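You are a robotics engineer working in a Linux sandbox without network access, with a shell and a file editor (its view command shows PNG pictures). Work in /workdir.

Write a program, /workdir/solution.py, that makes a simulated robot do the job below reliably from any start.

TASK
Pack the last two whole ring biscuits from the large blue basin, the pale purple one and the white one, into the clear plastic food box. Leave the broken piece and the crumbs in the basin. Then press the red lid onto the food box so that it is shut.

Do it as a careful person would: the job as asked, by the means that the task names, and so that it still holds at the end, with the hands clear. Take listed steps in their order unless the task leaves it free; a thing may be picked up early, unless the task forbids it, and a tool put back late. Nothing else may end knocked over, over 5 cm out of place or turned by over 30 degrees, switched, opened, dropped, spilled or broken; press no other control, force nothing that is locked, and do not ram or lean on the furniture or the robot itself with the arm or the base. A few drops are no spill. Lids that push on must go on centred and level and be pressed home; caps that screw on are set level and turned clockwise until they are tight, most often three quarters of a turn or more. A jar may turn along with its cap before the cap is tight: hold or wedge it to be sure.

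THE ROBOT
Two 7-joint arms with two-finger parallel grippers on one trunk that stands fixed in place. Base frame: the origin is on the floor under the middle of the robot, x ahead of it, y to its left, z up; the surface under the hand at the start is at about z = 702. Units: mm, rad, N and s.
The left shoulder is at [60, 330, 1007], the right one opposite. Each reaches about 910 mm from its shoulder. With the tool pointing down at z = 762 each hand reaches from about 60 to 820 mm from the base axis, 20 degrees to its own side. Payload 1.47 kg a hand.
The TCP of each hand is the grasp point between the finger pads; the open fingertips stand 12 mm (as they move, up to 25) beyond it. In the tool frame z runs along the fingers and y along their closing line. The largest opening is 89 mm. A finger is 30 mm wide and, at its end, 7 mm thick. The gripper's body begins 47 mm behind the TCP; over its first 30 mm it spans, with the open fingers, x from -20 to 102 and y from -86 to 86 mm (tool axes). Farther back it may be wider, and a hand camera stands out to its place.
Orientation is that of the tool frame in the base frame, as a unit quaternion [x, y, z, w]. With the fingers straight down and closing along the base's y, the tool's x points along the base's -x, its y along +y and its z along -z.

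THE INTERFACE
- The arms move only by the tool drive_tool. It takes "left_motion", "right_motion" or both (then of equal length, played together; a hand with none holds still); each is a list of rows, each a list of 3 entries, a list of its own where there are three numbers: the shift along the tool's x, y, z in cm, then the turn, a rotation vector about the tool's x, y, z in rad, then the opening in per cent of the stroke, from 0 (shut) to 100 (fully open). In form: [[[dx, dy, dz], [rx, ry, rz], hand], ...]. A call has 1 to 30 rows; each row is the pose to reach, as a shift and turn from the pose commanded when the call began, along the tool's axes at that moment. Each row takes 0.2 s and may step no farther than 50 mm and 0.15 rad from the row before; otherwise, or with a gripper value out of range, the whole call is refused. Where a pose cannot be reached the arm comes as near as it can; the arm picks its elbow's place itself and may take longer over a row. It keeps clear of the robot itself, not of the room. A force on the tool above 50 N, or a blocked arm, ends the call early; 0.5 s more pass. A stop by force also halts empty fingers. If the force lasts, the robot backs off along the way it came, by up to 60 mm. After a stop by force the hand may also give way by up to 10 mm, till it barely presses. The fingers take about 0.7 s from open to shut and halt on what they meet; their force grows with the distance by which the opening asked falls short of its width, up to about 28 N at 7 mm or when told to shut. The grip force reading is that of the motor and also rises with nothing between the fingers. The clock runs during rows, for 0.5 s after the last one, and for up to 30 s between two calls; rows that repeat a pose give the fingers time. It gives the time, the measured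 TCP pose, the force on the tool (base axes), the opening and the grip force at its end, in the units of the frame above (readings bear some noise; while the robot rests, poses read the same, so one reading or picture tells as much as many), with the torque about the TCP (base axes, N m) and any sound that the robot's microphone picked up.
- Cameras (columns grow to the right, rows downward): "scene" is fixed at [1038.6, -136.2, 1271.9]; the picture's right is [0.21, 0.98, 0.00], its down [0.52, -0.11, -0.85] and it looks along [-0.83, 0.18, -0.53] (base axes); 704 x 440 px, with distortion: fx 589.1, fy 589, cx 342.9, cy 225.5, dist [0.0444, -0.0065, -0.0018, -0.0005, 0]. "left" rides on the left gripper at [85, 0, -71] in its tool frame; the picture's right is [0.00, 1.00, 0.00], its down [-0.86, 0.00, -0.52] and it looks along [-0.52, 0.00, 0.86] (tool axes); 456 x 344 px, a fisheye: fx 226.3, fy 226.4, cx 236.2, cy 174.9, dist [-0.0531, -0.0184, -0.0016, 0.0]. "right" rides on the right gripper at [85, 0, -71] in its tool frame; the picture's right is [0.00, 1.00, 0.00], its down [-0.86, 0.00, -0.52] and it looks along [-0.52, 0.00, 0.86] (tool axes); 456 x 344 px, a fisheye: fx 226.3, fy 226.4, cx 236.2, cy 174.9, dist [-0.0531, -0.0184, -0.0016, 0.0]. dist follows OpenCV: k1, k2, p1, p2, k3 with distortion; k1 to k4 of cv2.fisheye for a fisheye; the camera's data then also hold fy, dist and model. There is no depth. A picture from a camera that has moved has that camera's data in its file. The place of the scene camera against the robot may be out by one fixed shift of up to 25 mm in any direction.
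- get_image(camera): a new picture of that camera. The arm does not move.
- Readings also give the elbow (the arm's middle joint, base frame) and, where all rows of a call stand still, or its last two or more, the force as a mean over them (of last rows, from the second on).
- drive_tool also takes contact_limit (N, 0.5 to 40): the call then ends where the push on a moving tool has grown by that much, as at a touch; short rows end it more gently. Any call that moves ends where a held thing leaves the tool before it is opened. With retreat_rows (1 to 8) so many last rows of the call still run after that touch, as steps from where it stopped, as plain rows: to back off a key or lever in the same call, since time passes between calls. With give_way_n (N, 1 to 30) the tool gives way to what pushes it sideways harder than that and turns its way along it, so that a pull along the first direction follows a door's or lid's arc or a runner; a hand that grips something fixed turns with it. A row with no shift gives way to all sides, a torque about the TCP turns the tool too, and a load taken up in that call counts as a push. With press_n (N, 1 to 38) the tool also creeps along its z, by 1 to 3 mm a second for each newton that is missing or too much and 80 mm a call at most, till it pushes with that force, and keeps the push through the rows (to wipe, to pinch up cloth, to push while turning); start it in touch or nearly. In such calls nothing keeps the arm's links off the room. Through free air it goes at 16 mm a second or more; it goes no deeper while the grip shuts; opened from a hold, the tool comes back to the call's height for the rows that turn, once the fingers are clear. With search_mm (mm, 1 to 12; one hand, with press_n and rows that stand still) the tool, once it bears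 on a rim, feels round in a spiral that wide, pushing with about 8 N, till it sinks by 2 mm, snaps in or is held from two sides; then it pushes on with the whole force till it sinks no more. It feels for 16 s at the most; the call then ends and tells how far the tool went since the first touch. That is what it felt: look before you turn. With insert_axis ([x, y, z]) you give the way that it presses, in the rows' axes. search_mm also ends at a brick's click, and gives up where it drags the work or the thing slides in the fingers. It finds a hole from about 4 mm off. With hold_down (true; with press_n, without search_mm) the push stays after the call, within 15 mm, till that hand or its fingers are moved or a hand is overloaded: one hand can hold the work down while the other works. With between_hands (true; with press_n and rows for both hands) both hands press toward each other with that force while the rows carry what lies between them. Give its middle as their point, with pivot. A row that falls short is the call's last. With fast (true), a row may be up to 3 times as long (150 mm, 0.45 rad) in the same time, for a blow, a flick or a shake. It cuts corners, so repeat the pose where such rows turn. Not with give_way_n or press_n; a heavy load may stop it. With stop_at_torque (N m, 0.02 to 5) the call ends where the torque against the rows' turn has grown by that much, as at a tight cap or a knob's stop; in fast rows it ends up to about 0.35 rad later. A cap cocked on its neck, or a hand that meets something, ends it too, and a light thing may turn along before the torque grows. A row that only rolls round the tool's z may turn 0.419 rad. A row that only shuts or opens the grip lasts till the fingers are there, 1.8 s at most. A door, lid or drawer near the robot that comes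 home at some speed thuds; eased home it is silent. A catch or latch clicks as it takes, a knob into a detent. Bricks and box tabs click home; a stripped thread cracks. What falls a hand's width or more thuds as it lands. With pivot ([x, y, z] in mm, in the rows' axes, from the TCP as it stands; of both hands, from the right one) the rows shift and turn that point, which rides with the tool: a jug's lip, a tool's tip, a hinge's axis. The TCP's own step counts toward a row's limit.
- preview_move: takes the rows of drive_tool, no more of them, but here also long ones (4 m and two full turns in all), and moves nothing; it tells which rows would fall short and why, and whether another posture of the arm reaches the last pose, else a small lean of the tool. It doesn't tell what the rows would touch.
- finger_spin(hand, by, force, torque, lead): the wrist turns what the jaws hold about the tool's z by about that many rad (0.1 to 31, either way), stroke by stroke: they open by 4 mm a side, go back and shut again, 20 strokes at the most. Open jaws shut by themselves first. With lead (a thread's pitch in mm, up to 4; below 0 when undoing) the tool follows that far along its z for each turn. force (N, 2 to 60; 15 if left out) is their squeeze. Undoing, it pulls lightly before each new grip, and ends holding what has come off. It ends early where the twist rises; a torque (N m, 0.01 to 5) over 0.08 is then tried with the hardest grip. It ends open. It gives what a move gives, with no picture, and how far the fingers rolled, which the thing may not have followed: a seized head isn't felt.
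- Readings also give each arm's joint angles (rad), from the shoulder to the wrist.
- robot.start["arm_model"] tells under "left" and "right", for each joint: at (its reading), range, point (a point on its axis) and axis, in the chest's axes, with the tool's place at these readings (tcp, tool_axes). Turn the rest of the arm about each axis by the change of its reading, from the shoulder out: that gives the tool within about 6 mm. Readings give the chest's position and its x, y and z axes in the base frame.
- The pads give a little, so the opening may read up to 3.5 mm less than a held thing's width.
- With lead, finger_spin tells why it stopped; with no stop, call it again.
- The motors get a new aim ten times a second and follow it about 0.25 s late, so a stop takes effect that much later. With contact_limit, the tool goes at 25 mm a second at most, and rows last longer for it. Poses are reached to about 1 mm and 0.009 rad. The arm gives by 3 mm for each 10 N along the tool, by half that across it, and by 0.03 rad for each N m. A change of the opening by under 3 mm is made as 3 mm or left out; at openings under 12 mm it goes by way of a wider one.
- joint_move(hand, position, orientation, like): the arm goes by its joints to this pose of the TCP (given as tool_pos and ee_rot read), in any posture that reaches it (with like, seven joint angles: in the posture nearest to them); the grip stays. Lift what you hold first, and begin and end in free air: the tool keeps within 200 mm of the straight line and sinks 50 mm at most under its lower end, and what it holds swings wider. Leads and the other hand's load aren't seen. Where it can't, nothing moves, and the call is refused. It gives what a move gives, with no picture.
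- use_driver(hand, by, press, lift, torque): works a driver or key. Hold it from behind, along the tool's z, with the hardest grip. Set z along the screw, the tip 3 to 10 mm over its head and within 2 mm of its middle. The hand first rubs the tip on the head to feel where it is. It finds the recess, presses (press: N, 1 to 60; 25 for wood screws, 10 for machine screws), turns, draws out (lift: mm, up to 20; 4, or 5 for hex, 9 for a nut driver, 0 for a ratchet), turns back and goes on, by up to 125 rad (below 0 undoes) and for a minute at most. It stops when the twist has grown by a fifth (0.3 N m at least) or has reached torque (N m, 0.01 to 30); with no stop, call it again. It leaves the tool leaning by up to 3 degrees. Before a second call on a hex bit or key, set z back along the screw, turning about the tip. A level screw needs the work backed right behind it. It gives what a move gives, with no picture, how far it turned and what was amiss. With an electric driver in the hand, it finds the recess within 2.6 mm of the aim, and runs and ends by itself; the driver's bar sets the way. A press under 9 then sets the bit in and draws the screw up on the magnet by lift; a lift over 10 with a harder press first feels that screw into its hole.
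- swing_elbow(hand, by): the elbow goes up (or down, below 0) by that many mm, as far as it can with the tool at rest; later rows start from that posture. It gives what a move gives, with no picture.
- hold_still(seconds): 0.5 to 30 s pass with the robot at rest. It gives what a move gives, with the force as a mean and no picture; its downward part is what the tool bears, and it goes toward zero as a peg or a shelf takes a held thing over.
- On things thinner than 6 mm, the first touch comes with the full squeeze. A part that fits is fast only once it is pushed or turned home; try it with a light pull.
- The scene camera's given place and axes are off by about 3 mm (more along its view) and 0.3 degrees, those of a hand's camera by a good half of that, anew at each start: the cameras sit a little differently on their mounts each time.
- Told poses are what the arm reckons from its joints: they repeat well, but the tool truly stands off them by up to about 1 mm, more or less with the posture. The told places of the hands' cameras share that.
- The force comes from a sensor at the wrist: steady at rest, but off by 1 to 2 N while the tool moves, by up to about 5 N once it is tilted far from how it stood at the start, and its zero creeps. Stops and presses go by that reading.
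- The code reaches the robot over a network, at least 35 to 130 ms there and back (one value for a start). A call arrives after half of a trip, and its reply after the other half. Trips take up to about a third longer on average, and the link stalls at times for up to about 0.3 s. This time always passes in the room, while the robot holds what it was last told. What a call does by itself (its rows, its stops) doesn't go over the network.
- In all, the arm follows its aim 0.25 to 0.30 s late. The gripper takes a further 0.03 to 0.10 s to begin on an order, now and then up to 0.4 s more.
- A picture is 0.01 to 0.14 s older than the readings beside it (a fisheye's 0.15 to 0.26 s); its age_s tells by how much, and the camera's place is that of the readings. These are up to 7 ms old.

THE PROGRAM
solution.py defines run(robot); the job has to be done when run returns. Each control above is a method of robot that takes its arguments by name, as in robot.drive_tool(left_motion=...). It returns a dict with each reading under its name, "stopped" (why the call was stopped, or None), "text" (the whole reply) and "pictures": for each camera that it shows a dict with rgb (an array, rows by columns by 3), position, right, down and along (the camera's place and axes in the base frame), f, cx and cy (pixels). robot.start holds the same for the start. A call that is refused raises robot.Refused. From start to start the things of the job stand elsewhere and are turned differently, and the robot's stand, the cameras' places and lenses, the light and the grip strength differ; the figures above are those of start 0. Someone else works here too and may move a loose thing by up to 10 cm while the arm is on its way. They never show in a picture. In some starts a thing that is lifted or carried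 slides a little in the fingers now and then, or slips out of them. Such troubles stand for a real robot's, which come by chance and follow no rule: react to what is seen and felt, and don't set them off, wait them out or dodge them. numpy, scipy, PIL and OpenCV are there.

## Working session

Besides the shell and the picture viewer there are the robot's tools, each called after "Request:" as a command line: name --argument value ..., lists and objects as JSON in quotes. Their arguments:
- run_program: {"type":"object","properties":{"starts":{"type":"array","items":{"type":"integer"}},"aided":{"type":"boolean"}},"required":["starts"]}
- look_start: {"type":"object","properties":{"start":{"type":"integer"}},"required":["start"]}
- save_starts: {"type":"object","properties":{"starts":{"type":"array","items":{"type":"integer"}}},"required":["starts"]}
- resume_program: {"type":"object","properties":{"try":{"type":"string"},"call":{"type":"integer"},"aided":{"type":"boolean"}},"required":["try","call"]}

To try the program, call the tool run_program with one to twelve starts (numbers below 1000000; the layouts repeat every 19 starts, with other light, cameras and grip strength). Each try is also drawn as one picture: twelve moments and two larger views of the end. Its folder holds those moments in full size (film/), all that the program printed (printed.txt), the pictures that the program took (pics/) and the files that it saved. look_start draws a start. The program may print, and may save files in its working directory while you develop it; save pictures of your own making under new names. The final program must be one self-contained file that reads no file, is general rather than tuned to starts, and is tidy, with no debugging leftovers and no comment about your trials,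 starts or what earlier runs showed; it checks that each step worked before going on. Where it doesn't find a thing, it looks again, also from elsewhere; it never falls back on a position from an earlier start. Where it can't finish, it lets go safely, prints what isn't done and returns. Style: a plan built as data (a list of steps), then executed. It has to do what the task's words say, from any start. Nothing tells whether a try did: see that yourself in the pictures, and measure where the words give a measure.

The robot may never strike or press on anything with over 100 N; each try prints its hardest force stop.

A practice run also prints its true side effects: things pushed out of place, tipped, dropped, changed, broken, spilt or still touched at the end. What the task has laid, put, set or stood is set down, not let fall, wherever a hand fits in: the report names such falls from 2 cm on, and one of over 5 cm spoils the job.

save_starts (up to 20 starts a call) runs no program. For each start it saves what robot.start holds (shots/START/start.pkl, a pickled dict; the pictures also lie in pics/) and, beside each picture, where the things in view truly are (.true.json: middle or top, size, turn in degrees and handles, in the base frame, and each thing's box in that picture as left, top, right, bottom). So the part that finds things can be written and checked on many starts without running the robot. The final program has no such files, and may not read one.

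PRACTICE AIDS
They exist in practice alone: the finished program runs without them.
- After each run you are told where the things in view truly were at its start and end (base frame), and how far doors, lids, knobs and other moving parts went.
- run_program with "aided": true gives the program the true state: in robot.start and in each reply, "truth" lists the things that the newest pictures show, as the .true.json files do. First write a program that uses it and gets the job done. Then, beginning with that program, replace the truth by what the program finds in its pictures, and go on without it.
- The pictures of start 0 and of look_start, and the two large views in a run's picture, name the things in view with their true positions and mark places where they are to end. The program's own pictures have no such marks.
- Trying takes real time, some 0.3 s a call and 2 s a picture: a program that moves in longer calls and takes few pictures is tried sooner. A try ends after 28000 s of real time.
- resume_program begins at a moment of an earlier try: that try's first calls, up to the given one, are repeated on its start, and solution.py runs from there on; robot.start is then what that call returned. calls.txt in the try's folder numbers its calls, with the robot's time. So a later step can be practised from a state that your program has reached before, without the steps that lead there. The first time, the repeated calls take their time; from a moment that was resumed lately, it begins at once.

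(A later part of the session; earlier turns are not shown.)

```bash
cd /workdir && wc -l src/* && cat src/00_head.py src/10_geom.py src/20_sizes.py src/30_view.py src/40_fit.py
```

```text
   14 src/00_head.py
   99 src/10_geom.py
   38 src/20_sizes.py
   56 src/30_view.py
   96 src/40_fit.py
  129 src/50_find.py
  152 src/60_hand.py
  367 src/70_job.py
   34 src/90_plan.py
  985 total
"""Pack the two whole ring biscuits into the clear food box and press its red lid shut.

The left hand moves the biscuits. The right hand pinches the lid by its raised
rim, hooks it over the box and presses it home. Everything is found with the
hand cameras. Lengths are in mm and angles in degrees, in the base frame.
"""
from collections import namedtuple

import cv2
import numpy as np
from scipy.ndimage import gaussian_filter1d
from scipy.optimize import least_squares
from scipy.spatial.transform import Rotation

# ---------------------------------------------------------------- geometry

UP = np.array([0.0, 0.0, 1.0])
FINGERS_DOWN = np.diag([-1.0, 1.0, -1.0])


def turn(axis, degrees):
    return Rotation.from_euler(axis, degrees, degrees=True).as_matrix()


def wrap(degrees, period=360.0):
    return (degrees + period / 2) % period - period / 2


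def at_height(point, z):
    return np.array([point[0], point[1], z], float)


def flat_distance(a, b):
    return float(np.hypot(a[0] - b[0], a[1] - b[1]))


class Pose:
    """A position p and axes R; a @ b chains poses, a(points) carries points."""

    def __init__(self, p=(0, 0, 0), R=None):
        self.p = np.array(p, float)
        self.R = np.eye(3) if R is None else np.array(R, float)

    def __matmul__(self, other):
        return Pose(self(other.p), self.R @ other.R)

    def __call__(self, points):
        return np.asarray(points, float) @ self.R.T + self.p

    def inverse(self):
        return Pose(-self.R.T @ self.p, self.R.T)

    def shifted(self, by):
        return Pose(self.p + by, self.R)

    def at_height(self, z):
        return Pose(at_height(self.p, z), self.R)

    def toward(self, other, share):
        twist = Rotation.from_matrix(self.R.T @ other.R).as_rotvec()
        return Pose(self.p + share * (other.p - self.p),
                    self.R @ Rotation.from_rotvec(share * twist).as_matrix())

    def angle_to(self, other):
        return float(np.degrees(Rotation.from_matrix(self.R.T @ other.R).magnitude()))

    @property
    def yaw(self):
        return float(np.degrees(np.arctan2(self.R[1, 0], self.R[0, 0])))

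    @property
    def tilt(self):
        return float(np.degrees(np.arccos(np.clip(self.R[2, 2], -1, 1))))


def level_pose(point, yaw):
    return Pose(point, turn("z", yaw))


def tool_down(point, yaw=0.0, pitch=0.0):
    """Fingers down; at yaw 0 the camera is on the robot's side, and pitch raises it."""
    return Pose(point, turn("z", yaw) @ turn("y", pitch) @ FINGERS_DOWN)


class Outline:
    """A rectangle with round corners about the origin, long along x."""

    def __init__(self, length, width, radius):
        self.half = np.array([length / 2, width / 2])
        self.radius = radius

    def outside_by(self, points):
        q = np.abs(np.asarray(points)[..., :2]) - (self.half - self.radius)
        return np.linalg.norm(np.maximum(q, 0), axis=-1) + np.minimum(q.max(-1), 0) - self.radius

    def samples(self, spacing):
        """Points along the outline (z = 0) and their outward normals."""
        a, b = self.half - self.radius
        points, normals = [], []
        for quarter in range(4):
            out, side = (a, b) if quarter % 2 == 0 else (b, a)
            straight = max(1, int(round(2 * side / spacing)))
            curved = max(1, int(round(np.pi / 2 * self.radius / spacing)))
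            along = np.r_[side * (2 * (np.arange(straight) + 0.5) / straight - 1), [side] * curved]
            angle = np.r_[np.zeros(straight), np.pi / 2 * (np.arange(curved) + 0.5) / curved]
            normal = np.c_[np.cos(angle), np.sin(angle), 0 * angle]
            point = np.c_[0 * along + out, along, 0 * along] + self.radius * normal
            axes = turn("z", 90 * quarter)
            points.append(point @ axes.T)
            normals.append(normal @ axes.T)
        return np.vstack(points), np.vstack(normals)


# ---------------------------------------------------------------- the hand and the things

CAMERA_SEAT = np.array([85.0, 0.0, -71.0])
LOOKOUTS = [(430, 370), (470, 200), (460, 50), (580, 260)]
ELBOW_UP = [0.8, -0.3, -0.5, 2.1, -0.15, 1.25, -2.5]
LENS_SPREAD = 0.98
MIN_EDGE = 0.012
MIN_RING_SCORE = 0.2
PRIOR_WEIGHT = 2.0


def finger_reach(opening):
    """How far the fingertips stand beyond the TCP."""
    return float(np.interp(opening, [0, 15, 34, 44, 62, 89], [24.7, 25.2, 24.7, 23.7, 20.7, 12.3]))


def hand_parts(opening):
    """Corner points (tool frame) of convex parts that cover the fingers and the body."""
    pad, tip = opening / 2, finger_reach(opening)
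    sections = [(15, [(pad, tip), (pad + 7, tip), (pad + 10, tip - 30), (pad, tip - 30)]),
                (15, [(pad, tip - 22), (pad + 15, tip - 22), (pad + 18, tip - 50), (pad, tip - 50)]),
                (17, [(pad + 2, tip - 40), (pad + 18, tip - 40), (pad / 2 + 28, -62), (8, -62)]),
                (8, [(pad + 10, tip - 50), (pad + 20, tip - 50), (pad + 33, tip - 64),
                     (pad + 33, -62), (pad + 10, -62)])]
    parts = [np.array([(x, side * y, z) for x in (-half, half) for y, z in corners])
             for half, corners in sections for side in (-1, 1)]
    return parts + [np.array([(x, y, z) for x in (-20, 24) for y in (-60, 0, 60) for z in (-55, -90)])]


def hand_hull(opening):
    """Points (tool frame) on the outside of the fingers, the body and the camera."""
    pad, tip = opening / 2, finger_reach(opening)
    sides = [(15, pad + 7, tip), (15, pad + 9, tip - 12), (15, pad + 15, tip - 24), (15, pad + 18, tip - 42),
             (17, pad + 18, tip - 50), (8, pad + 26, tip - 51), (8, pad + 33, tip - 60), (24, 64, -55)]
    points = [(i * x, j * y, z) for x, y, z in sides for i in (-1, 0, 1) for j in (-1, 1)]
    return np.array(points + [(x, y, -47) for x in (75, 88, 102) for y in (-18, 0, 18)], float)


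# ---------------------------------------------------------------- pictures

class View:
    """A hand camera's fisheye picture, with the pixels that the hand itself hides."""

    def __init__(self, picture, tool, opening, mount=Pose()):
        self.rgb = np.asarray(picture["rgb"], np.float32)
        axes = np.array([picture["right"], picture["down"], picture["along"]], float).T
        self.camera = Pose(picture["position"], Rotation.from_matrix(axes).as_matrix()) @ mount
        self.focal = np.array([picture["f"], picture["fy"]])
        self.centre = np.array([picture["cx"], picture["cy"]])
        self.dist = list(picture["dist"])
        self.tool = tool
        rows, cols = np.indices(self.rgb.shape[:2])
        spread = np.hypot(cols - self.centre[0], rows - self.centre[1]) / self.focal[0]
        clear = (spread < LENS_SPREAD).astype(np.uint8)
        for part in hand_parts(opening):
            pixels = np.round(self.project(tool(part))).astype(np.int32)
            cv2.fillConvexPoly(clear, cv2.convexHull(pixels), 0)
        self.clear = cv2.erode(clear, np.ones((9, 9), np.uint8)).astype(np.float32)

    def project(self, points):
        c = (np.asarray(points, float) - self.camera.p) @ self.camera.R
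        radius = np.maximum(np.hypot(c[..., 0], c[..., 1]), 1e-9)
        angle = np.minimum(np.arctan2(radius, c[..., 2]), 1.4)
        bent = angle * np.polyval(self.dist[::-1] + [1.0], angle ** 2)
        return c[..., :2] * (bent / radius)[..., None] * self.focal + self.centre

    def sample(self, image, points):
        """The image's values at a 2-d grid of points in space, and which are in sight."""
        pixels = self.project(points).astype(np.float32)
        values = cv2.remap(image.astype(np.float32), pixels, None, cv2.INTER_LINEAR, borderMode=cv2.BORDER_REPLICATE)
        return values, cv2.remap(self.clear, pixels, None, cv2.INTER_LINEAR) > 0.99

    def brightness(self):
        return (self.rgb.min(axis=2) + self.rgb.mean(axis=2)) / 250

    def redness(self):
        return (self.rgb[..., 0] - self.rgb[..., 1:].max(axis=2)) / 170

    def is_red(self):
        r, g, b = np.moveaxis(cv2.GaussianBlur(self.rgb, (0, 0), 1), 2, 0)
        return (r - np.maximum(g, b) > 0.33 * (r + 20)) & (g - b < 0.3 * (r - g))

    def is_light_blue(self, green_share=0.56):
        r, g, b = np.moveaxis(cv2.GaussianBlur(self.rgb, (0, 0), 1), 2, 0)
        return (b - r > 0.3 * (b + 20)) & (g > green_share * b)


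def level_grid(middle, reach, z, step):
    """Points of a level square; rows run along y, columns along x."""
    ticks = np.arange(-reach, reach + step / 2, step)
    x, y = np.meshgrid(middle[0] + ticks, middle[1] + ticks)
    return np.dstack([x, y, np.full_like(x, z)])


# ---------------------------------------------------------------- fitting shapes to edges

class Shape:
    """An outline swept along a side profile of (inset, z) pairs, and the image it stands out in."""

    def __init__(self, outline, profile, image, spacing=3.0):
        self.outline = outline
        self.image = image
        self.base, self.normals = outline.samples(spacing)
        self.skin = np.stack([self.base - inset * self.normals + z * UP for inset, z in profile], 1)

    def silhouette(self, view, pose):
        """The points of the shape that form its contour, their pixels and outward directions."""
        skin = pose(self.skin)
        pixels = view.project(skin)
        run = view.project(skin[:, 0] + np.cross(UP, self.normals) @ pose.R.T) - pixels[:, 0]
        outward = np.c_[-run[:, 1], run[:, 0]] / (np.linalg.norm(run, axis=1)[:, None] + 1e-9)
        outward *= np.sign((view.camera.p - pose.p) @ pose.R[:, 2])
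        pick = np.arange(len(skin)), np.einsum("nkd,nd->nk", pixels, outward).argmax(axis=1)
        return self.skin[pick], pixels[pick], outward


Edges = namedtuple("Edges", "view points pixels outward scale in_sight")
Fit = namedtuple("Fit", "pose support in_sight mount")


def find_edges(view, image, shape, pose, reach):
    """The steepest outward drop of the image within reach (mm) of each contour point."""
    points, pixels, outward = shape.silhouette(view, pose)
    scale = view.focal[0] / np.linalg.norm(pose(points) - view.camera.p, axis=1)
    limit = np.maximum(reach * scale, 2.0)
    step = 0.5
    offsets = step * np.arange(-int(limit.max() / step) - 6, int(limit.max() / step) + 7)
    grid = (pixels[:, None] + offsets[:, None] * outward[:, None]).astype(np.float32)
    values = cv2.remap(image, grid, None, cv2.INTER_LINEAR, borderMode=cv2.BORDER_REPLICATE)
    clear = cv2.remap(view.clear, grid, None, cv2.INTER_LINEAR) > 0.99
    drop = -gaussian_filter1d(values, 1.6, axis=1, order=1, mode="nearest") / step
    nearness = np.maximum(1 - 0.5 * (offsets / limit[:, None]) ** 2, 0)
    crest = (drop >= np.roll(drop, 1, axis=1)) & (drop >= np.roll(drop, -1, axis=1))
    nearness *= clear & crest & (np.abs(offsets) <= limit[:, None])
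    row = np.arange(len(points))
    best = np.clip((drop * nearness).argmax(axis=1), 1, len(offsets) - 2)
    before, peak, after = (drop[row, best + k] for k in (-1, 0, 1))
    in_sight = clear[:, len(offsets) // 2]
    good = in_sight & (peak > MIN_EDGE) & (nearness[row, best] > 0)
    offset = offsets[best] + step * 0.5 * (after - before) / np.maximum(2 * peak - before - after, 1e-6)
    pixels = pixels + offset[:, None] * outward
    return Edges(view, points[good], pixels[good], outward[good], scale[good], int(in_sight.sum()))


def nudged(pose, change):
    """The pose shifted by change[:3] and turned about its own origin by change[3:] degrees."""
    return Pose(pose.p + change[:3], Rotation.from_rotvec(change[3:], degrees=True).as_matrix() @ pose.R)


def fit_shape(views, shape, guess, freedom, reaches=(8, 4, 2, 1.5), mount_freedom=(0,) * 6):
    """Fit the shape's contour to the views.

    freedom is the likely error of the guess in x, y, z and about them, and
    mount_freedom that of the camera's seat on the tool. support is the share of
    the contour in sight that lies on an edge.
    """
    spread = np.r_[freedom, mount_freedom].astype(float)
    free = spread > 0
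    images = [cv2.GaussianBlur(shape.image(view), (0, 0), 0.7) for view in views]

    def unpack(x):
        change = np.zeros(12)
        change[free] = x * spread[free]
        return nudged(guess, change[:6]), nudged(Pose(), change[6:])

    def misses(x, edges):
        pose, mount = unpack(x)
        gaps = []
        for e in edges:
            seen = e.view.camera @ mount.inverse() @ e.view.camera.inverse() @ pose
            gaps.append(np.sum((e.view.project(seen(e.points)) - e.pixels) * e.outward, axis=1))
        return np.concatenate(gaps)

    def cost(x, edges, soft):
        gap = misses(x, edges) / soft
        return np.r_[np.sign(gap) * np.sqrt(np.log1p(gap ** 2)), PRIOR_WEIGHT * x]

    x = np.zeros(free.sum())
    for reach in reaches:
        pose, mount = unpack(x)
        edges = [find_edges(v, image, shape, v.camera @ mount.inverse() @ v.camera.inverse() @ pose, reach)
                 for v, image in zip(views, images)]
        x = least_squares(cost, x, args=(edges, max(0.4, reach / 4)), max_nfev=20).x
    pose, mount = unpack(x)
    allowed = np.maximum(1.0, 0.9 * np.concatenate([e.scale for e in edges]))
    in_sight = sum(e.in_sight for e in edges)
    support = np.sum(np.abs(misses(x, edges)) < allowed) / max(in_sight, 1)
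    return Fit(pose, float(support), in_sight / (len(views) * len(shape.base)), mount)
```

```bash
cd /workdir && cat src/50_find.py src/60_hand.py
```

```text
# ---------------------------------------------------------------- finding the things

BOX = Shape(Outline(162, 90, 24), [(0.7, 0), (0, -1), (0, -3)], View.brightness)
LID = Shape(Outline(169.6, 98, 30), [(4, 0), (2.5, -0.3), (1.2, -1.2), (0.3, -2.5), (0, -4), (0, -17)],
            View.redness)
BASIN = Outline(291, 191, 40)
BASIN_FLOOR = Outline(178, 116, 14)
TABLE = 702
BOX_TOP = TABLE + 61
BASIN_TOP = TABLE + 83
LID_HEIGHT = 27
LID_ON_BOX = BOX_TOP + 8.3
PANEL_DEPTH = 4
RING_RADIUS = 17
LID_GUESSES = [(TABLE + LID_HEIGHT, "x", 0), (LID_ON_BOX, "x", 0)] + [
    (z, axis, lean) for z in (BOX_TOP - 5, BOX_TOP + 20) for lean in (25, -25, 50, -50) for axis in "xy"]
ON_LEVEL = (10, 10, 2, 0, 0, 6)


def is_sound(fit, in_sight=0.6):
    return fit.support > 0.72 and fit.in_sight > in_sight


def find_box(view):
    """The box's rim: its outline is swept over a top view, and the best matches are fitted."""
    step = 2.0
    grid = level_grid(view.tool.p, 340, BOX_TOP, step)
    top, seen = view.sample(np.log(view.brightness() + 0.2), grid)
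    coloured, _ = view.sample(view.is_red() | view.is_light_blue(), grid)
    top = cv2.GaussianBlur(top, (0, 0), 0.8)
    slope = np.dstack(np.gradient(top)[::-1])
    slope *= (seen / (np.linalg.norm(slope, axis=2) + 0.04))[..., None]
    allowed = cv2.blur(coloured, (25, 25)) < 0.5
    points, normals = BOX.outline.samples(step)
    matches = []
    for yaw in np.arange(-90, 90, 3.0):
        axes = turn("z", yaw)
        kernel = np.zeros((91, 91, 2), np.float32)
        for inset, weight in ((0, -1.0), (6, 0.6)):
            cells = np.round((points - inset * normals) @ axes.T / step).astype(int) + 45
            np.add.at(kernel, (cells[:, 1], cells[:, 0]), weight * (normals @ axes.T)[:, :2] / len(points))
        score = allowed * sum(cv2.filter2D(slope[..., k], -1, kernel[..., k], borderType=cv2.BORDER_CONSTANT)
                              for k in (0, 1))
        cell = np.unravel_index(score.argmax(), score.shape)
        matches.append((score[cell], yaw, cell))
    fits = [fit_shape([view], BOX, level_pose(grid[cell], yaw), ON_LEVEL, (4, 2, 1.5))
            for score, yaw, cell in sorted(matches)[-2:] if score > 0.5]
    return max(filter(is_sound, fits), key=lambda fit: fit.support, default=None)


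def patches(view, mask, z, smallest):
    """The mask's patches in a top view, largest first, as (pose, length, width, area)."""
    step = 2.0
    grid = level_grid(view.tool.p, 450, z, step)
    top, seen = view.sample(mask, grid)
    top = cv2.morphologyEx(((top > 0.5) & seen).astype(np.uint8), cv2.MORPH_OPEN, np.ones((3, 3), np.uint8))
    contours, _ = cv2.findContours(top, cv2.RETR_EXTERNAL, cv2.CHAIN_APPROX_SIMPLE)
    found = []
    for contour in sorted(contours, key=cv2.contourArea, reverse=True):
        area = cv2.contourArea(contour) * step ** 2
        if area > smallest:
            middle, (a, b), angle = cv2.minAreaRect(contour)
            pose = level_pose(grid[0, 0] + step * at_height(middle, 0), wrap(angle + 90 * (a < b), 180))
            found.append((pose, step * max(a, b), step * min(a, b), area))
    return found


def find_basin(view):
    for green_share in (0.56, 0.6, 0.52, 0.64):
        for pose, length, width, _ in patches(view, view.is_light_blue(green_share), BASIN_TOP - 2, 30000):
            if np.all(np.abs([length, width] - 2 * BASIN.half) < 20):
                return pose.at_height(BASIN_TOP)
    return None


def spot_lid(view):
    """A rough, level pose of the nearest red patch that could be the lid."""
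    likely = [pose for pose, length, width, area in patches(view, view.is_red(), TABLE + LID_HEIGHT, 5000)
              if 110 < length < 300 and width > 50 and area > 0.65 * length * width]
    return min(likely, key=lambda pose: flat_distance(pose.p, view.tool.p), default=None)


def fit_lid(views, rough):
    """The lid's full pose: flat on the table if that fits, else the best of other heights and leans."""
    fits = []
    for z, axis, lean in LID_GUESSES:
        ray = rough.p - views[0].camera.p
        guess = Pose(rough.p + ray * (z - rough.p[2]) / ray[2], rough.R @ turn(axis, lean))
        fits.append(fit_shape(views, LID, guess, (15, 15, 15, 10, 10, 10), (14, 8, 4, 2, 1.5)))
        if fits[-1].support > 0.88:
            break
    return max(fits, key=lambda fit: fit.support)


Ring = namedtuple("Ring", "point score purple")


def find_rings(view, middle, reach, z):
    """Whole rings near a point: pale all the way round, and paler than what surrounds them."""
    grid = level_grid(middle, reach + 24, z, 1.0)
    rgb, seen = view.sample(view.rgb, grid)
    rgb = cv2.GaussianBlur(rgb, (0, 0), 1.0)
    pale = np.log(rgb.min(axis=2) + 15)
    size = len(pale) - 48
    angles = np.linspace(0, 2 * np.pi, 24, endpoint=False)

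    def circle(image, radius):
        corners = 24 + np.round(radius * np.c_[np.sin(angles), np.cos(angles)]).astype(int)
        return np.array([image[i:i + size, j:j + size] for i, j in corners])

    body = np.minimum(circle(pale, 9), circle(pale, 13))
    around = circle(pale, RING_RADIUS + 3.5)
    whole = np.sort(body, axis=0)[1] - np.median(around, axis=0)
    free = np.sort(body - around, axis=0)[5]
    score = np.minimum(whole, free) * circle(seen, RING_RADIUS).all(axis=0)
    score = cv2.GaussianBlur(score, (0, 0), 1.0)
    inner = grid[24:-24, 24:-24]
    rings = []
    while score.max() > MIN_RING_SCORE:
        best = float(score.max())
        apart = np.linalg.norm(inner - inner[np.unravel_index(score.argmax(), score.shape)], axis=2)
        weight = np.maximum(score - 0.6 * best, 0) * (apart < 7)
        r, g, b = rgb[24:-24, 24:-24][(apart > 8) & (apart < 13)].mean(axis=0)
        if min(r, g, b) > 0.6 * max(r, g, b):
            rings.append(Ring(np.tensordot(weight, inner, 2) / weight.sum(), best, float((r + b) / (2 * g))))
        score[apart < 22] = 0
    return rings


# ---------------------------------------------------------------- moving a hand

class Trouble(Exception):
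    """A step has not worked."""


class Link:
    """Calls the robot, and keeps its newest readings and what it has heard."""

    def __init__(self, robot):
        self.robot = robot
        self.readings = robot.start
        self.heard = []

    def call(self, control, **arguments):
        try:
            reply = getattr(self.robot, control)(**arguments)
        except self.robot.Refused as refusal:
            raise Trouble(f"{control} was refused: {refusal}") from refusal
        if "left_tool_pos" in reply:
            self.readings = reply
        if reply.get("heard"):
            self.heard.append(str(reply["heard"]))
        dbg_call(control, arguments, reply)  #D
        return reply


class Hand:
    STROKE = 88.8
    SAFE_HEIGHT = BASIN_TOP + 45

    def __init__(self, link, side):
        self.link = link
        self.side = side
        self.sign = 1 if side == "left" else -1
        self.shoulder = np.array(link.readings["arm_model"][side]["point"][0], float)
        self.asked = self.STROKE
        self.mount = Pose()

    def reading(self, name):
        return self.link.readings[f"{self.side}_{name}"]

    @property
    def pose(self):
        return Pose(self.reading("tool_pos"), Rotation.from_quat(self.reading("ee_rot")).as_matrix())

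    def holds(self):
        return self.reading("width") > max(self.asked, 1.0) and self.reading("grip_force") > 1.2

    def bearing(self, point):
        return float(np.degrees(np.arctan2(point[1] - self.shoulder[1], point[0] - self.shoulder[0])))

    def wrist(self, pose):
        """How far the last joint is wound at this pose; its stops are near 0 and 360."""
        m = pose.R @ FINGERS_DOWN
        yaw = np.degrees(np.arctan2(m[1, 0] - m[0, 1], m[0, 0] + m[1, 1]))
        return (self.sign * (yaw - self.bearing(pose.p)) + 10) % 360 - 10

    def yaw_for(self, point, wrist):
        return self.bearing(point) + self.sign * wrist

    def can_turn_to(self, pose):
        return 25 < self.wrist(pose) < 325

    def path(self, goal, pace, start=None):
        """Eased poses to the goal, turning the way that keeps off the wrist's stops."""
        start = start or self.pose
        swing = self.yaw_for(goal.p, self.wrist(goal)) - self.yaw_for(start.p, self.wrist(start))
        unswung = Pose(goal.p, turn("z", -swing) @ goal.R)
        angle = np.hypot(swing, start.angle_to(unswung))
        count = int(1.3 * max(np.linalg.norm(goal.p - start.p) / pace, angle / 7.5)) + 1
        ticks = (np.arange(count) + 0.5) / count
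        speed = np.minimum(0.2, np.minimum(ticks, 1 - ticks))
        poses = []
        for share in np.cumsum(speed) / speed.sum():
            between = start.toward(unswung, share)
            poses.append(Pose(between.p, turn("z", share * swing) @ between.R))
        return poses

    def drive(self, steps, **options):
        """One call; steps are poses relative to the tool. Returns why it stopped, if it did."""
        opening = float(np.clip(100 * self.asked / self.STROKE, 0, 100))
        rows = [[(s.p / 10).tolist(), Rotation.from_matrix(s.R).as_rotvec().tolist(), opening] for s in steps]
        return self.link.call("drive_tool", **{f"{self.side}_motion": rows}, **options)["stopped"]

    def follow(self, poses, **options):
        while poses:
            start = self.pose
            count = next((k for k, pose in enumerate(poses[:30]) if k and start.angle_to(pose) > 165), 30)
            stopped = self.drive([start.inverse() @ pose for pose in poses[:count]], **options)
            if stopped:
                return stopped
            poses = poses[count:]
        return None

    def go_through(self, poses, **options):
        stopped = self.follow(poses + poses[-1:], **options)
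        if stopped:
            raise Trouble(stopped)
        if np.linalg.norm(self.pose.p - poses[-1].p) > 6 or self.pose.angle_to(poses[-1]) > 3:
            raise Trouble(f"the {self.side} hand fell short of {poses[-1].p.round()}")

    def move(self, goal, pace=35, **options):
        self.go_through(self.path(goal, pace), **options)

    def rise(self):
        if self.pose.p[2] < self.SAFE_HEIGHT - 3:
            self.move(self.pose.at_height(self.SAFE_HEIGHT), pace=20)

    def travel(self, goal):
        """Go up, across above the things on the table, and down."""
        self.rise()
        self.move(goal.at_height(max(goal.p[2], self.SAFE_HEIGHT)))
        if goal.p[2] < self.SAFE_HEIGHT:
            self.move(goal, pace=5, contact_limit=6)

    def touch(self, goal, force=2.0):
        """Creep toward the goal; True if something was met on the way."""
        start = self.pose
        count = int(np.linalg.norm(goal.p - start.p) / 0.9) + 1
        poses = [start.toward(goal, (k + 1) / count) for k in range(count)]
        return bool(self.follow(poses, contact_limit=force))

    def set_opening(self, opening):
        self.asked = opening
        self.drive([Pose()] * 2)

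    def look(self):
        self.link.call("hold_still", seconds=0.5)
        picture = self.link.call("get_image", camera=self.side)["pictures"][self.side]
        dbg_pic(self, picture)  #D
        return View(picture, self.pose, max(self.reading("width"), 0), self.mount)

    def viewpoint(self, point, distance, wrist):
        """The tool's pose that shows a point from that far above, clear of the fingers."""
        tool = tool_down(point, self.yaw_for(point, wrist))
        return tool @ Pose(np.array([0.33 * distance, 0, -distance]) - CAMERA_SEAT)

    def look_at(self, point, distance, wrist=None):
        wrist = np.clip(self.wrist(self.pose) if wrist is None else wrist, 35, 315)
        self.travel(self.viewpoint(point, distance, wrist))
        return self.look()

    def lookouts(self):
        """High poses that together show this hand's part of the table; the first is its rest."""
        points = [(x, self.sign * y, TABLE + 290) for x, y in LOOKOUTS]
        return [tool_down(point, self.yaw_for(point, 35)) for point in points]

    def rest(self):
        self.travel(self.lookouts()[0])
```

```bash
cd /workdir && cat src/70_job.py src/90_plan.py; cat dev/build.sh dev/dbg.py dev/common.py dev/v.py
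```

```text
# ---------------------------------------------------------------- the job

RING_OPENING = 46
PINCH_LEAN = 14
PINCH_OPENING = 27
RIM_WIDTH = 12.8


def pinch_on_lid(side, facing, opening, inner_tip):
    """The tool's pose in the lid's frame, astride the raised rim of a long side.

    The hand leans outward, so that the outer fingertip bears on the skirt while
    the inner one stands on the sunken panel, inner_tip from the lid's middle.
    """
    axes = turn("x", -side * PINCH_LEAN) @ turn("z", facing) @ FINGERS_DOWN
    outward = axes[:, 1] * np.sign(axes[1, 1]) * side
    tip = np.array([0, side * inner_tip, -PANEL_DEPTH])
    return Pose(tip + outward * opening / 2 - axes[:, 2] * finger_reach(opening), axes)


class Job:
    def __init__(self, robot):
        self.link = Link(robot)
        self.left = Hand(self.link, "left")
        self.right = Hand(self.link, "right")
        self.box = self.basin = self.lid = None
        self.ring_grip = None

    # ---- looking

    def search(self, hand, finder, name):
        """What the finder sees from where the hand is, or else from one of its lookouts."""
        for lookout in [None] + hand.lookouts()[::-1]:
            if lookout:
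                hand.travel(lookout)
            found = finder(hand.look())
            if found:
                return found
        raise Trouble(f"the {name} is not in sight")

    def see_box(self, hand, wrist=None):
        """Find the box afresh from close above it, and return that view."""
        for _ in range(3):
            view = hand.look_at(self.box.p, 160, wrist)
            fit = find_box(view)
            if fit and flat_distance(fit.pose.p, self.box.p) < 20:
                self.box = fit.pose
                dbg("box", fit)  #D
                return view
            self.box = (fit or self.search(hand, find_box, "food box")).pose
        raise Trouble("the food box cannot be measured")

    def see_basin(self):
        if self.basin:
            self.left.travel(self.left.viewpoint(self.basin.p, 260, 40))
        self.basin = self.search(self.left, find_basin, "basin")

    def see_lid(self):
        """Find the lid afresh from two sides."""
        hand = self.right
        for _ in range(3):
            self.lid = self.lid or self.search(hand, spot_lid, "lid")
            first = hand.look_at(self.lid.p, 200)
            rough = spot_lid(first)
            if rough:
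                hand.travel(hand.viewpoint(rough.p, 200, hand.wrist(hand.pose)) @ Pose((0, 50, 0)))
                fit = fit_lid([first, hand.look()], rough)
                dbg("lid", fit)  #D
                if is_sound(fit):
                    self.lid = fit.pose
                    return
            self.lid = rough
        raise Trouble("the lid cannot be measured")

    def ground(self, points, margin):
        """The height of the table, basin or box under each point, with these grown by a margin."""
        local = self.basin.inverse()(points)
        wall = np.interp(BASIN_FLOOR.outside_by(local) + margin, [0, 14], [TABLE, BASIN_TOP])
        height = np.where(BASIN.outside_by(local) < margin, wall, TABLE)
        on_box = BOX.outline.outside_by(self.box.inverse()(points)) < margin
        return np.where(on_box, np.maximum(height, BOX_TOP), height)

    def room(self, points):
        """The sideways room that these points have, up to 8 mm; below 0 if they would collide."""
        free = [m for m in range(-6, 9, 2) if np.all(np.maximum(points[:, 2], TABLE) >= self.ground(points, m))]
        return max(free, default=-20)

    # ---- getting ready

    def ready_arms(self):
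        for hand in (self.left, self.right):
            rest = hand.lookouts()[1]
            self.link.call("joint_move", hand=hand.side, position=rest.p.tolist(),
                           orientation=Rotation.from_matrix(rest.R).as_quat().tolist(), like=ELBOW_UP)
            hand.move(rest)

    def survey(self):
        self.see_basin()
        self.lid = self.search(self.right, spot_lid, "lid")
        self.left.rest()
        self.box = self.search(self.right, find_box, "food box").pose

    def calibrate(self, side, wrists):
        """Learn how the camera sits on its hand from views of the box at several turns."""
        hand, other = (self.left, self.right) if side == "left" else (self.right, self.left)
        other.rest()
        views = [self.see_box(hand, wrist) for wrist in wrists]
        fit = fit_shape(views, BOX, self.box.at_height(BOX_TOP), (10, 10, 0, 0, 0, 5),
                        mount_freedom=(2, 2, 2, 0.2, 0.2, 0.2))
        dbg("box", fit)  #D
        if not is_sound(fit):
            raise Trouble("the views of the box disagree")
        hand.mount = hand.mount @ fit.mount

    # ---- the biscuits

    def is_in_box(self, point):
        return BOX.outline.outside_by(self.box.inverse()(point)) < -15

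    def packed_rings(self):
        view = self.see_box(self.left)
        rings = [r for r in find_rings(view, self.box.p, 80, TABLE + 14) if self.is_in_box(r.point)]
        dbg("packed", rings)  #D
        return rings

    def loose_ring(self):
        """A whole ring in the basin, the purple one first, or else one on the table nearby."""
        self.see_basin()
        between = (self.basin.p + self.box.p) / 2
        spots = [self.basin.p, between, between + (90, 0, 0), between - (70, 0, 0),
                 self.box.p + (90, -50, 0), self.box.p + (-30, -80, 0)]
        for spot in spots:
            view = self.left.look_at(at_height(spot, TABLE), 215, 60)
            rings = [r for r in find_rings(view, spot, 130, TABLE + 13) if not self.is_in_box(r.point)]
            dbg("rings", rings)  #D
            if rings:
                return max(rings, key=lambda ring: ring.purple), view
        raise Trouble("no loose ring biscuit is in sight")

    def choose_ring_grip(self, ring, view):
        """The tool's pose relative to the ring's foot that best clears walls, crumbs and the other ring."""
        foot = at_height(ring.point, TABLE + 3)
        grid = level_grid(foot, 50, TABLE + 8, 2.0)
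        pale, _ = view.sample(view.rgb.min(axis=2), grid)
        apart = np.linalg.norm((grid - foot)[..., :2], axis=2)
        clutter = grid[(apart > RING_RADIUS + 4) & (pale > 0.75 * np.median(pale[apart < 13]))]
        hull = hand_hull(RING_OPENING)

        def merit(grip):
            tool = grip.shifted(foot)
            near = np.abs(tool.inverse()(clutter))
            trodden = np.sum((near[:, 0] < 18) & (near[:, 1] < RING_OPENING / 2 + 10))
            return (self.room(tool(hull)) - min(trodden, 15) * 0.4 - (180 - tool.tilt) * 0.25
                    - abs(self.left.wrist(tool) - 90) * 0.008)

        grips = []
        for pitch in (0, 10, 18):
            tip = (1.5 + 12 * np.sin(np.radians(pitch))) * UP
            grips += [tool_down(tip, yaw, pitch) @ Pose((pitch * 0.3, 0, -finger_reach(2 * RING_RADIUS)))
                      for yaw in range(0, 360, 10)]
        grip = max((g for g in grips if self.left.can_turn_to(g.shifted(foot))), key=merit)
        dbg("grip", (merit(grip), self.room(grip.shifted(foot)(hull)), 180 - grip.tilt, self.left.wrist(grip.shifted(foot))))  #D
        return grip

    def squeeze_ring(self):
        """Close in small steps until the grip is just firm enough."""
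        hand = self.left
        opening = 2 * RING_RADIUS - 1.8
        while opening > 2 * RING_RADIUS - 8:
            hand.set_opening(opening)
            force = hand.reading("grip_force")
            dbg("squeeze", (opening, hand.reading("width"), force))  #D
            if force > 3.5:
                return
            hand.set_opening(opening + 5)
            opening -= (5.5 - force) / 4
        hand.set_opening(RING_OPENING)
        raise Trouble("the fingers closed on nothing")

    def pick_ring(self):
        hand = self.left
        ring, view = self.loose_ring()
        self.ring_grip = self.choose_ring_grip(ring, view)
        hand.asked = RING_OPENING
        hand.travel(self.ring_grip.shifted(at_height(ring.point, TABLE + 45)))
        closer = find_rings(hand.look(), ring.point, 14, TABLE + 13)
        dbg("rings", closer)  #D
        if not closer or flat_distance(closer[0].point, ring.point) > 8:
            raise Trouble("the ring is no longer where it was seen")
        grip = self.ring_grip.shifted(at_height(closer[0].point, TABLE + 3))
        hand.move(grip.shifted(16 * UP), pace=5, contact_limit=4)
        hand.touch(grip.shifted(-8 * UP))
        dbg("floor", hand.pose.p - grip.p)  #D
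        if hand.pose.p[2] > grip.p[2] + 2:
            raise Trouble("the fingers stopped above the ring")
        hand.move(hand.pose.shifted(2 * UP))
        self.squeeze_ring()
        hand.rise()

    def place_ring(self, packed):
        """Set the held ring down in the freer half of the box, the jaws along the box."""
        hand = self.left

        def release_pose():
            feet = [at_height(self.box((x, 0, 0)), TABLE + 4) for x in (-23, 23)]
            foot = max(feet, key=lambda f: min([flat_distance(f, self.box(p)) for p in packed], default=f[0]))
            turns = [level_pose(foot, self.box.yaw + yaw - self.ring_grip.yaw) for yaw in (90, 270)]
            return min((t @ self.ring_grip for t in turns if hand.can_turn_to(t @ self.ring_grip)),
                       key=lambda pose: abs(hand.wrist(pose) - hand.wrist(hand.pose)))

        for _ in range(4):
            aim = release_pose()
            hand.travel(aim.at_height(hand.SAFE_HEIGHT))
            found = self.search(hand, find_box, "food box").pose
            self.box = level_pose(found.p, self.box.yaw + wrap(found.yaw - self.box.yaw, 180))
            dbg("box", self.box)  #D
            if flat_distance(release_pose().p, aim.p) < 10:
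                break
        if not hand.holds():
            raise Trouble("the ring slipped from the fingers")
        goal = release_pose()
        hand.travel(goal.shifted(18 * UP))
        touched = hand.touch(goal.shifted(-6 * UP))
        dbg("set", (hand.pose.p - goal.p, hand.reading("grip_force")))  #D
        if not touched:
            raise Trouble("the ring met no floor")
        hand.set_opening(hand.reading("width") + 5)
        hand.rise()

    def pack_ring(self, count):
        """Bring the number of whole rings in the box up to count."""
        hand = self.left
        hand.rise()
        if not hand.holds():
            hand.asked = hand.STROKE
        packed = [self.box.inverse()(ring.point) for ring in self.packed_rings()]
        if len(packed) >= count:
            return
        if not hand.holds():
            self.pick_ring()
        self.place_ring(packed)
        hand.asked = hand.STROKE
        if len(self.packed_rings()) < count:
            raise Trouble("the ring is not seen in the box")

    # ---- the lid

    def choose_pinch(self):
        """The lid's side to pinch, the hand's facing, and the lid's yaw on the box."""
        hand, hull = self.right, hand_hull(PINCH_OPENING)

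        def merit(choice):
            side, facing, yaw = choice
            pinch = pinch_on_lid(side, facing, PINCH_OPENING, 32)
            take, lay = self.lid @ pinch, level_pose(at_height(self.box.p, LID_ON_BOX), yaw) @ pinch
            if not (hand.can_turn_to(take) and hand.can_turn_to(lay)):
                return -np.inf
            return (self.room(take(hull)) + self.room(lay(hull)) - abs(hand.wrist(take) - hand.wrist(lay)) / 45
                    - abs(hand.wrist(take) - 120) / 200 - flat_distance(lay.p, hand.shoulder) / 60
                    - (180 - take.tilt) / 10)

        return max(((side, facing, self.box.yaw + half) for side in (-1, 1) for facing in (0, 180)
                    for half in (0, 180)), key=merit)

    def pinch_lid(self, side, facing):
        hand = self.right
        astride = pinch_on_lid(side, facing, PINCH_OPENING, 32)
        hand.asked = PINCH_OPENING
        hand.travel(self.lid @ astride.shifted(25 * UP))
        fit = fit_shape([hand.look()], LID, self.lid, (8, 8, 1, 1, 1, 4))
        dbg("lid", fit)  #D
        if not is_sound(fit):
            raise Trouble("the lid is no longer where it was seen")
        self.lid = fit.pose
        hand.move(self.lid @ astride.shifted(7 * UP), pace=5, contact_limit=4)
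        hand.touch(self.lid @ astride.shifted(-4 * UP))
        sunk = self.lid.inverse()(hand.pose.p)[2] - astride.p[2]
        closing = pinch_on_lid(side, facing, RIM_WIDTH, 36.5).shifted((sunk + 0.5) * UP)
        hand.asked = RIM_WIDTH + 3
        hand.move(self.lid @ closing, pace=1.5)
        hand.set_opening(0)
        dbg("pinch", (sunk, hand.reading("width"), hand.reading("grip_force")))  #D
        if abs(hand.reading("width") - RIM_WIDTH) > 3:
            raise Trouble("the fingers missed the lid's rim")

    def lid_in_hand(self, expected):
        """The lid's pose in the tool's frame, as the hand's camera sees it now."""
        view = self.right.look()
        fit = fit_shape([view], LID, view.tool @ expected, (5, 5, 5, 5, 5, 5), (12, 8, 4, 2, 1.5))
        dbg("lid", fit)  #D
        if not (self.right.holds() and is_sound(fit, 0.5)):
            raise Trouble("the lid has slipped")
        return view.tool.inverse() @ fit.pose

    def carry_lid(self, held, goal):
        """Take the held lid to the goal, only as high as the things on its way require."""
        hand = self.right
        underside = held(np.vstack([LID.base, LID.base / 2]) - LID_HEIGHT * UP)
        way = hand.path(goal @ held.inverse(), 15)
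        lifts = [np.max(self.ground(pose(underside), 8) - pose(underside)[:, 2]) + 8 for pose in way]
        heights = np.maximum.accumulate([pose.p[2] + lift for pose, lift in zip(way, lifts)])
        poses = [hand.pose]
        for k, pose in enumerate(way):
            z = max(height - 10 * max(ahead - 2, 0) for ahead, height in enumerate(heights[k:]))
            if z > poses[-1].p[2] + 12:
                poses += hand.path(poses[-1].at_height(z), 10, poses[-1])
            poses.append(pose.at_height(z))
        hand.go_through(poses[1:])

    def lay_lid(self):
        hand = self.right
        self.let_go(hand)
        self.left.rest()
        self.see_lid()
        side, facing, yaw = self.choose_pinch()
        pinch = pinch_on_lid(side, facing, RIM_WIDTH, 36.5)
        self.see_box(hand, hand.wrist(level_pose(self.box.p, yaw) @ pinch))
        self.pinch_lid(side, facing)
        seat = level_pose(self.box.p + (LID_ON_BOX - BOX_TOP) * UP, yaw + wrap(self.box.yaw - yaw, 180))
        held = hand.pose.inverse() @ self.lid
        self.lid = None
        self.carry_lid(held, seat)
        for _ in range(2):
            held = self.lid_in_hand(held)
            hand.move(seat.shifted(23 * UP) @ held.inverse(), pace=4, contact_limit=4)
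        dbg("aim", seat.inverse() @ hand.pose @ held)  #D
        hand.touch(seat.shifted(-3 * UP) @ held.inverse())
        dbg("down", seat.inverse() @ hand.pose @ held)  #D
        dbg("down", seat.inverse() @ hand.pose @ self.lid_in_hand(held))  #D
        hand.set_opening(RIM_WIDTH + 8)
        hand.rise()
        self.lid = seat

    def press_lid(self):
        hand = self.right
        hand.asked = hand.STROKE
        self.see_lid()
        hand.asked = 0
        panel = self.lid((0, 0, finger_reach(0) - PANEL_DEPTH))
        above = min((tool_down(panel, self.lid.yaw + half) for half in (0, 180)),
                    key=lambda pose: abs(hand.wrist(pose) - 175))
        hand.travel(above.shifted(8 * UP))
        hand.touch(above.shifted(-12 * UP))
        dbg("touch", hand.pose.p)  #D
        self.link.heard.clear()
        hand.drive([Pose()] * 12, press_n=22)
        dbg("pressed", hand.pose.p)  #D
        hand.drive([Pose((0, 0, -4 * k)) for k in range(1, 6)])
        if not any("snap" in sound for sound in self.link.heard):
            raise Trouble("the lid did not snap")

    # ---- ending

    def let_go(self, hand):
        """Set down whatever the hand holds, where it is, and lift the hand clear."""
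        if hand.holds():
            hand.touch(hand.pose.at_height(TABLE + 20))
            hand.set_opening(hand.reading("width") + 6)
        hand.rise()
        hand.asked = hand.STROKE

    def withdraw(self):
        for hand in (self.left, self.right):
            self.let_go(hand)
            hand.rest()


Step = namedtuple("Step", "aim action arguments tries")

PLAN = [
    Step("bring the arms into their working posture", Job.ready_arms, {}, 2),
    Step("find the basin, the lid and the box", Job.survey, {}, 2),
    Step("calibrate the right camera", Job.calibrate, {"side": "right", "wrists": (45, 120, 195)}, 3),
    Step("calibrate the left camera", Job.calibrate, {"side": "left", "wrists": (195, 120, 45)}, 3),
    Step("pack the first ring biscuit", Job.pack_ring, {"count": 1}, 4),
    Step("pack the second ring biscuit", Job.pack_ring, {"count": 2}, 4),
    Step("lay the lid on the box", Job.lay_lid, {}, 3),
    Step("press the lid shut", Job.press_lid, {}, 1),
    Step("take the hands away", Job.withdraw, {}, 3),
]


def attempt(job, step):
    for _ in range(step.tries):
        try:
            dbg("STEP", (step.aim, job.link.readings["time_s"]))  #D
            step.action(job, **step.arguments)
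            return True
        except Trouble as trouble:
            print(f"Trying to {step.aim}: {trouble}")
    return False


def run(robot):
    job = Job(robot)
    for number, step in enumerate(PLAN):
        if not attempt(job, step):
            attempt(job, PLAN[-1])
            print("Not done: " + "; ".join(s.aim for s in PLAN[number:-1] or [step]))
            return
    print("Done: both ring biscuits are in the food box, and its lid has snapped shut.")
#!/bin/bash
cd /workdir
if [ "$1" = final ]; then cat src/*.py | grep -v '#D$' > solution.py; else cat src/*.py dev/dbg.py $1 > solution.py; fi
python3 -m py_compile solution.py && wc -l solution.py


import pickle
_D = dict(n=0, truth=None, log=open("log.txt", "w"))
def _w(*a):
    print(_D["n"], *a, file=_D["log"], flush=True)
def dbg_call(control, arguments, reply):
    _D["n"] += 1
    if control == "get_image": _D["truth"] = reply.get("truth")
    if reply.get("heard"): _w("HEARD", reply["heard"])
    if reply.get("stopped") and "changed by as much" not in reply["stopped"]: _w("STOP", reply["stopped"][:90])
def dbg_pic(hand, picture):
    pickle.dump(dict(pic=picture, truth=_D["truth"], mount=(hand.mount.p, hand.mount.R), st={k: v for k, v in hand.link.readings.items() if k not in ("pictures", "truth")}), open(f"v{_D['n']:03d}.pkl", "wb"))
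def _f(a, n=1): return "[" + " ".join(f"{x:.{n}f}" for x in np.ravel(a)) + "]"
def dbg(tag, x):
    tr = [t for t in _D["truth"] or [] if t["name"] == {"box": "food box", "lid": "lid", "rings": "ring biscuit", "packed": "ring biscuit"}.get(tag)]
    tr = " ".join(f"| T {_f(t['centre'], 0)} {t['yaw']:.0f} t{t['tilt']}" for t in tr)
    if isinstance(x, Fit):
        m = f"mount {_f(x.mount.p)} {_f(Rotation.from_matrix(x.mount.R).as_rotvec(degrees=True), 2)}" if x.mount.p.any() else ""
        _w(tag, _f(x.pose.p), f"yaw {x.pose.yaw:.1f} tilt {x.pose.tilt:.1f} s{x.support:.2f} v{x.in_sight:.2f}", m, tr)
    elif isinstance(x, Pose): _w(tag, _f(x.p), f"yaw {x.yaw:.1f} tilt {x.tilt:.1f}", tr)
    elif tag in ("rings", "packed"): _w(tag, *[f"{_f(r.point[:2])} s{r.score:.2f} p{r.purple:.2f}" for r in x], tr)
    elif isinstance(x, tuple): _w(tag, *[a if isinstance(a, str) else _f(a) for a in x])
    else: _w(tag, x if isinstance(x, str) else _f(x))
import glob,pickle,json,sys,os
sys.path.insert(0,'/workdir')
from dev.mont import mont
exec(''.join(open(f).read() for f in sorted(glob.glob('/workdir/src/[0-8]*.py'))))
def load(f):
    d=pickle.load(open(f,'rb')); st=d['st']; p=d['pic']
    h=min(('left','right'),key=lambda h:abs(np.linalg.norm(np.array(st[h+'_tool_pos'])-p['position'])-111))
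    v=View(p,Pose(st[h+'_tool_pos'],Rotation.from_quat(st[h+'_ee_rot']).as_matrix()),st[h+'_width']); v.truth=d['truth']; v.name=f
    return v
def startview(s,h):
    st=pickle.load(open(f'/workdir/shots/{s}/start.pkl','rb'))
    v=View(st['pictures'][h],Pose(st[h+'_tool_pos'],Rotation.from_quat(st[h+'_ee_rot']).as_matrix()),st[h+'_width'])
    v.truth=sum([json.load(open(f'/workdir/shots/{s}/pics/000_{c}.true.json'))['things'] for c in (h,'scene')],[]); v.name=f'{s}{h}'
    return v
def T(v,name): return [t for t in v.truth if t['name']==name]
def bgr(a): return np.clip(a,0,255).astype(np.uint8)[:,:,::-1].copy()
def out(ims,cols): cv2.imwrite('/workdir/dev/a.jpg',mont(ims,cols),[1,90])
def plots(series,n,lo,hi,w=1300,h=130):
    ims=[]
    for title,pts in series:
        im=np.full((h,w,3),255,np.uint8)
        for y in range(int(lo),int(hi)+1): cv2.line(im,(0,int((hi-y)/(hi-lo)*h)),(w,int((hi-y)/(hi-lo)*h)),(0,0,0) if y==0 else (210,210,210))
        for k,(x,y) in enumerate(pts):
            c=tuple(int(a) for a in np.random.RandomState(k).randint(0,220,3))
            for a,b in zip(x,y): cv2.circle(im,(int(a/n*w),int((hi-b)/(hi-lo)*h)),1,c,-1)
        cv2.putText(im,title,(3,12),0,.45,(0,0,0)); im[-1]=(255,0,0); ims.append(im)
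    out(ims,1)
def resid(v,S,f):
    v.camera=v.camera@f.mount
    e=find_edges(v,cv2.GaussianBlur(S.image(v),(0,0),.7),S,f.pose,4)
    r=-np.sum((v.project(f.pose(e.points))-e.pixels)*e.outward,1)/e.scale
    v.camera=v.camera@f.mount.inverse()
    return np.argmin(np.linalg.norm(e.points[:,None,:2]-S.base[None,:,:2],axis=2),1),r
def rv(R): return Rotation.from_matrix(R).as_rotvec(degrees=True).round(2)
import sys,pickle,cv2,os
sys.path.insert(0,'/workdir')
from dev.mont import mont
sc=float(sys.argv[1]); cols=int(sys.argv[2]); ims=[]
for f in sys.argv[3:]:
    im=pickle.load(open(f,'rb'))['pic']['rgb'][:,:,::-1].copy() if f.endswith('pkl') else cv2.imread(f)
    k=sc*456/im.shape[1]
    im=cv2.resize(im,None,fx=k,fy=k,interpolation=cv2.INTER_CUBIC if k>1 else cv2.INTER_AREA)
    cv2.putText(im,os.path.basename(f)[:-4],(3,14),0,.5,(0,255,255),1); ims.append(im)
cv2.imwrite('/workdir/dev/a.jpg',mont(ims,cols),[1,92])
```

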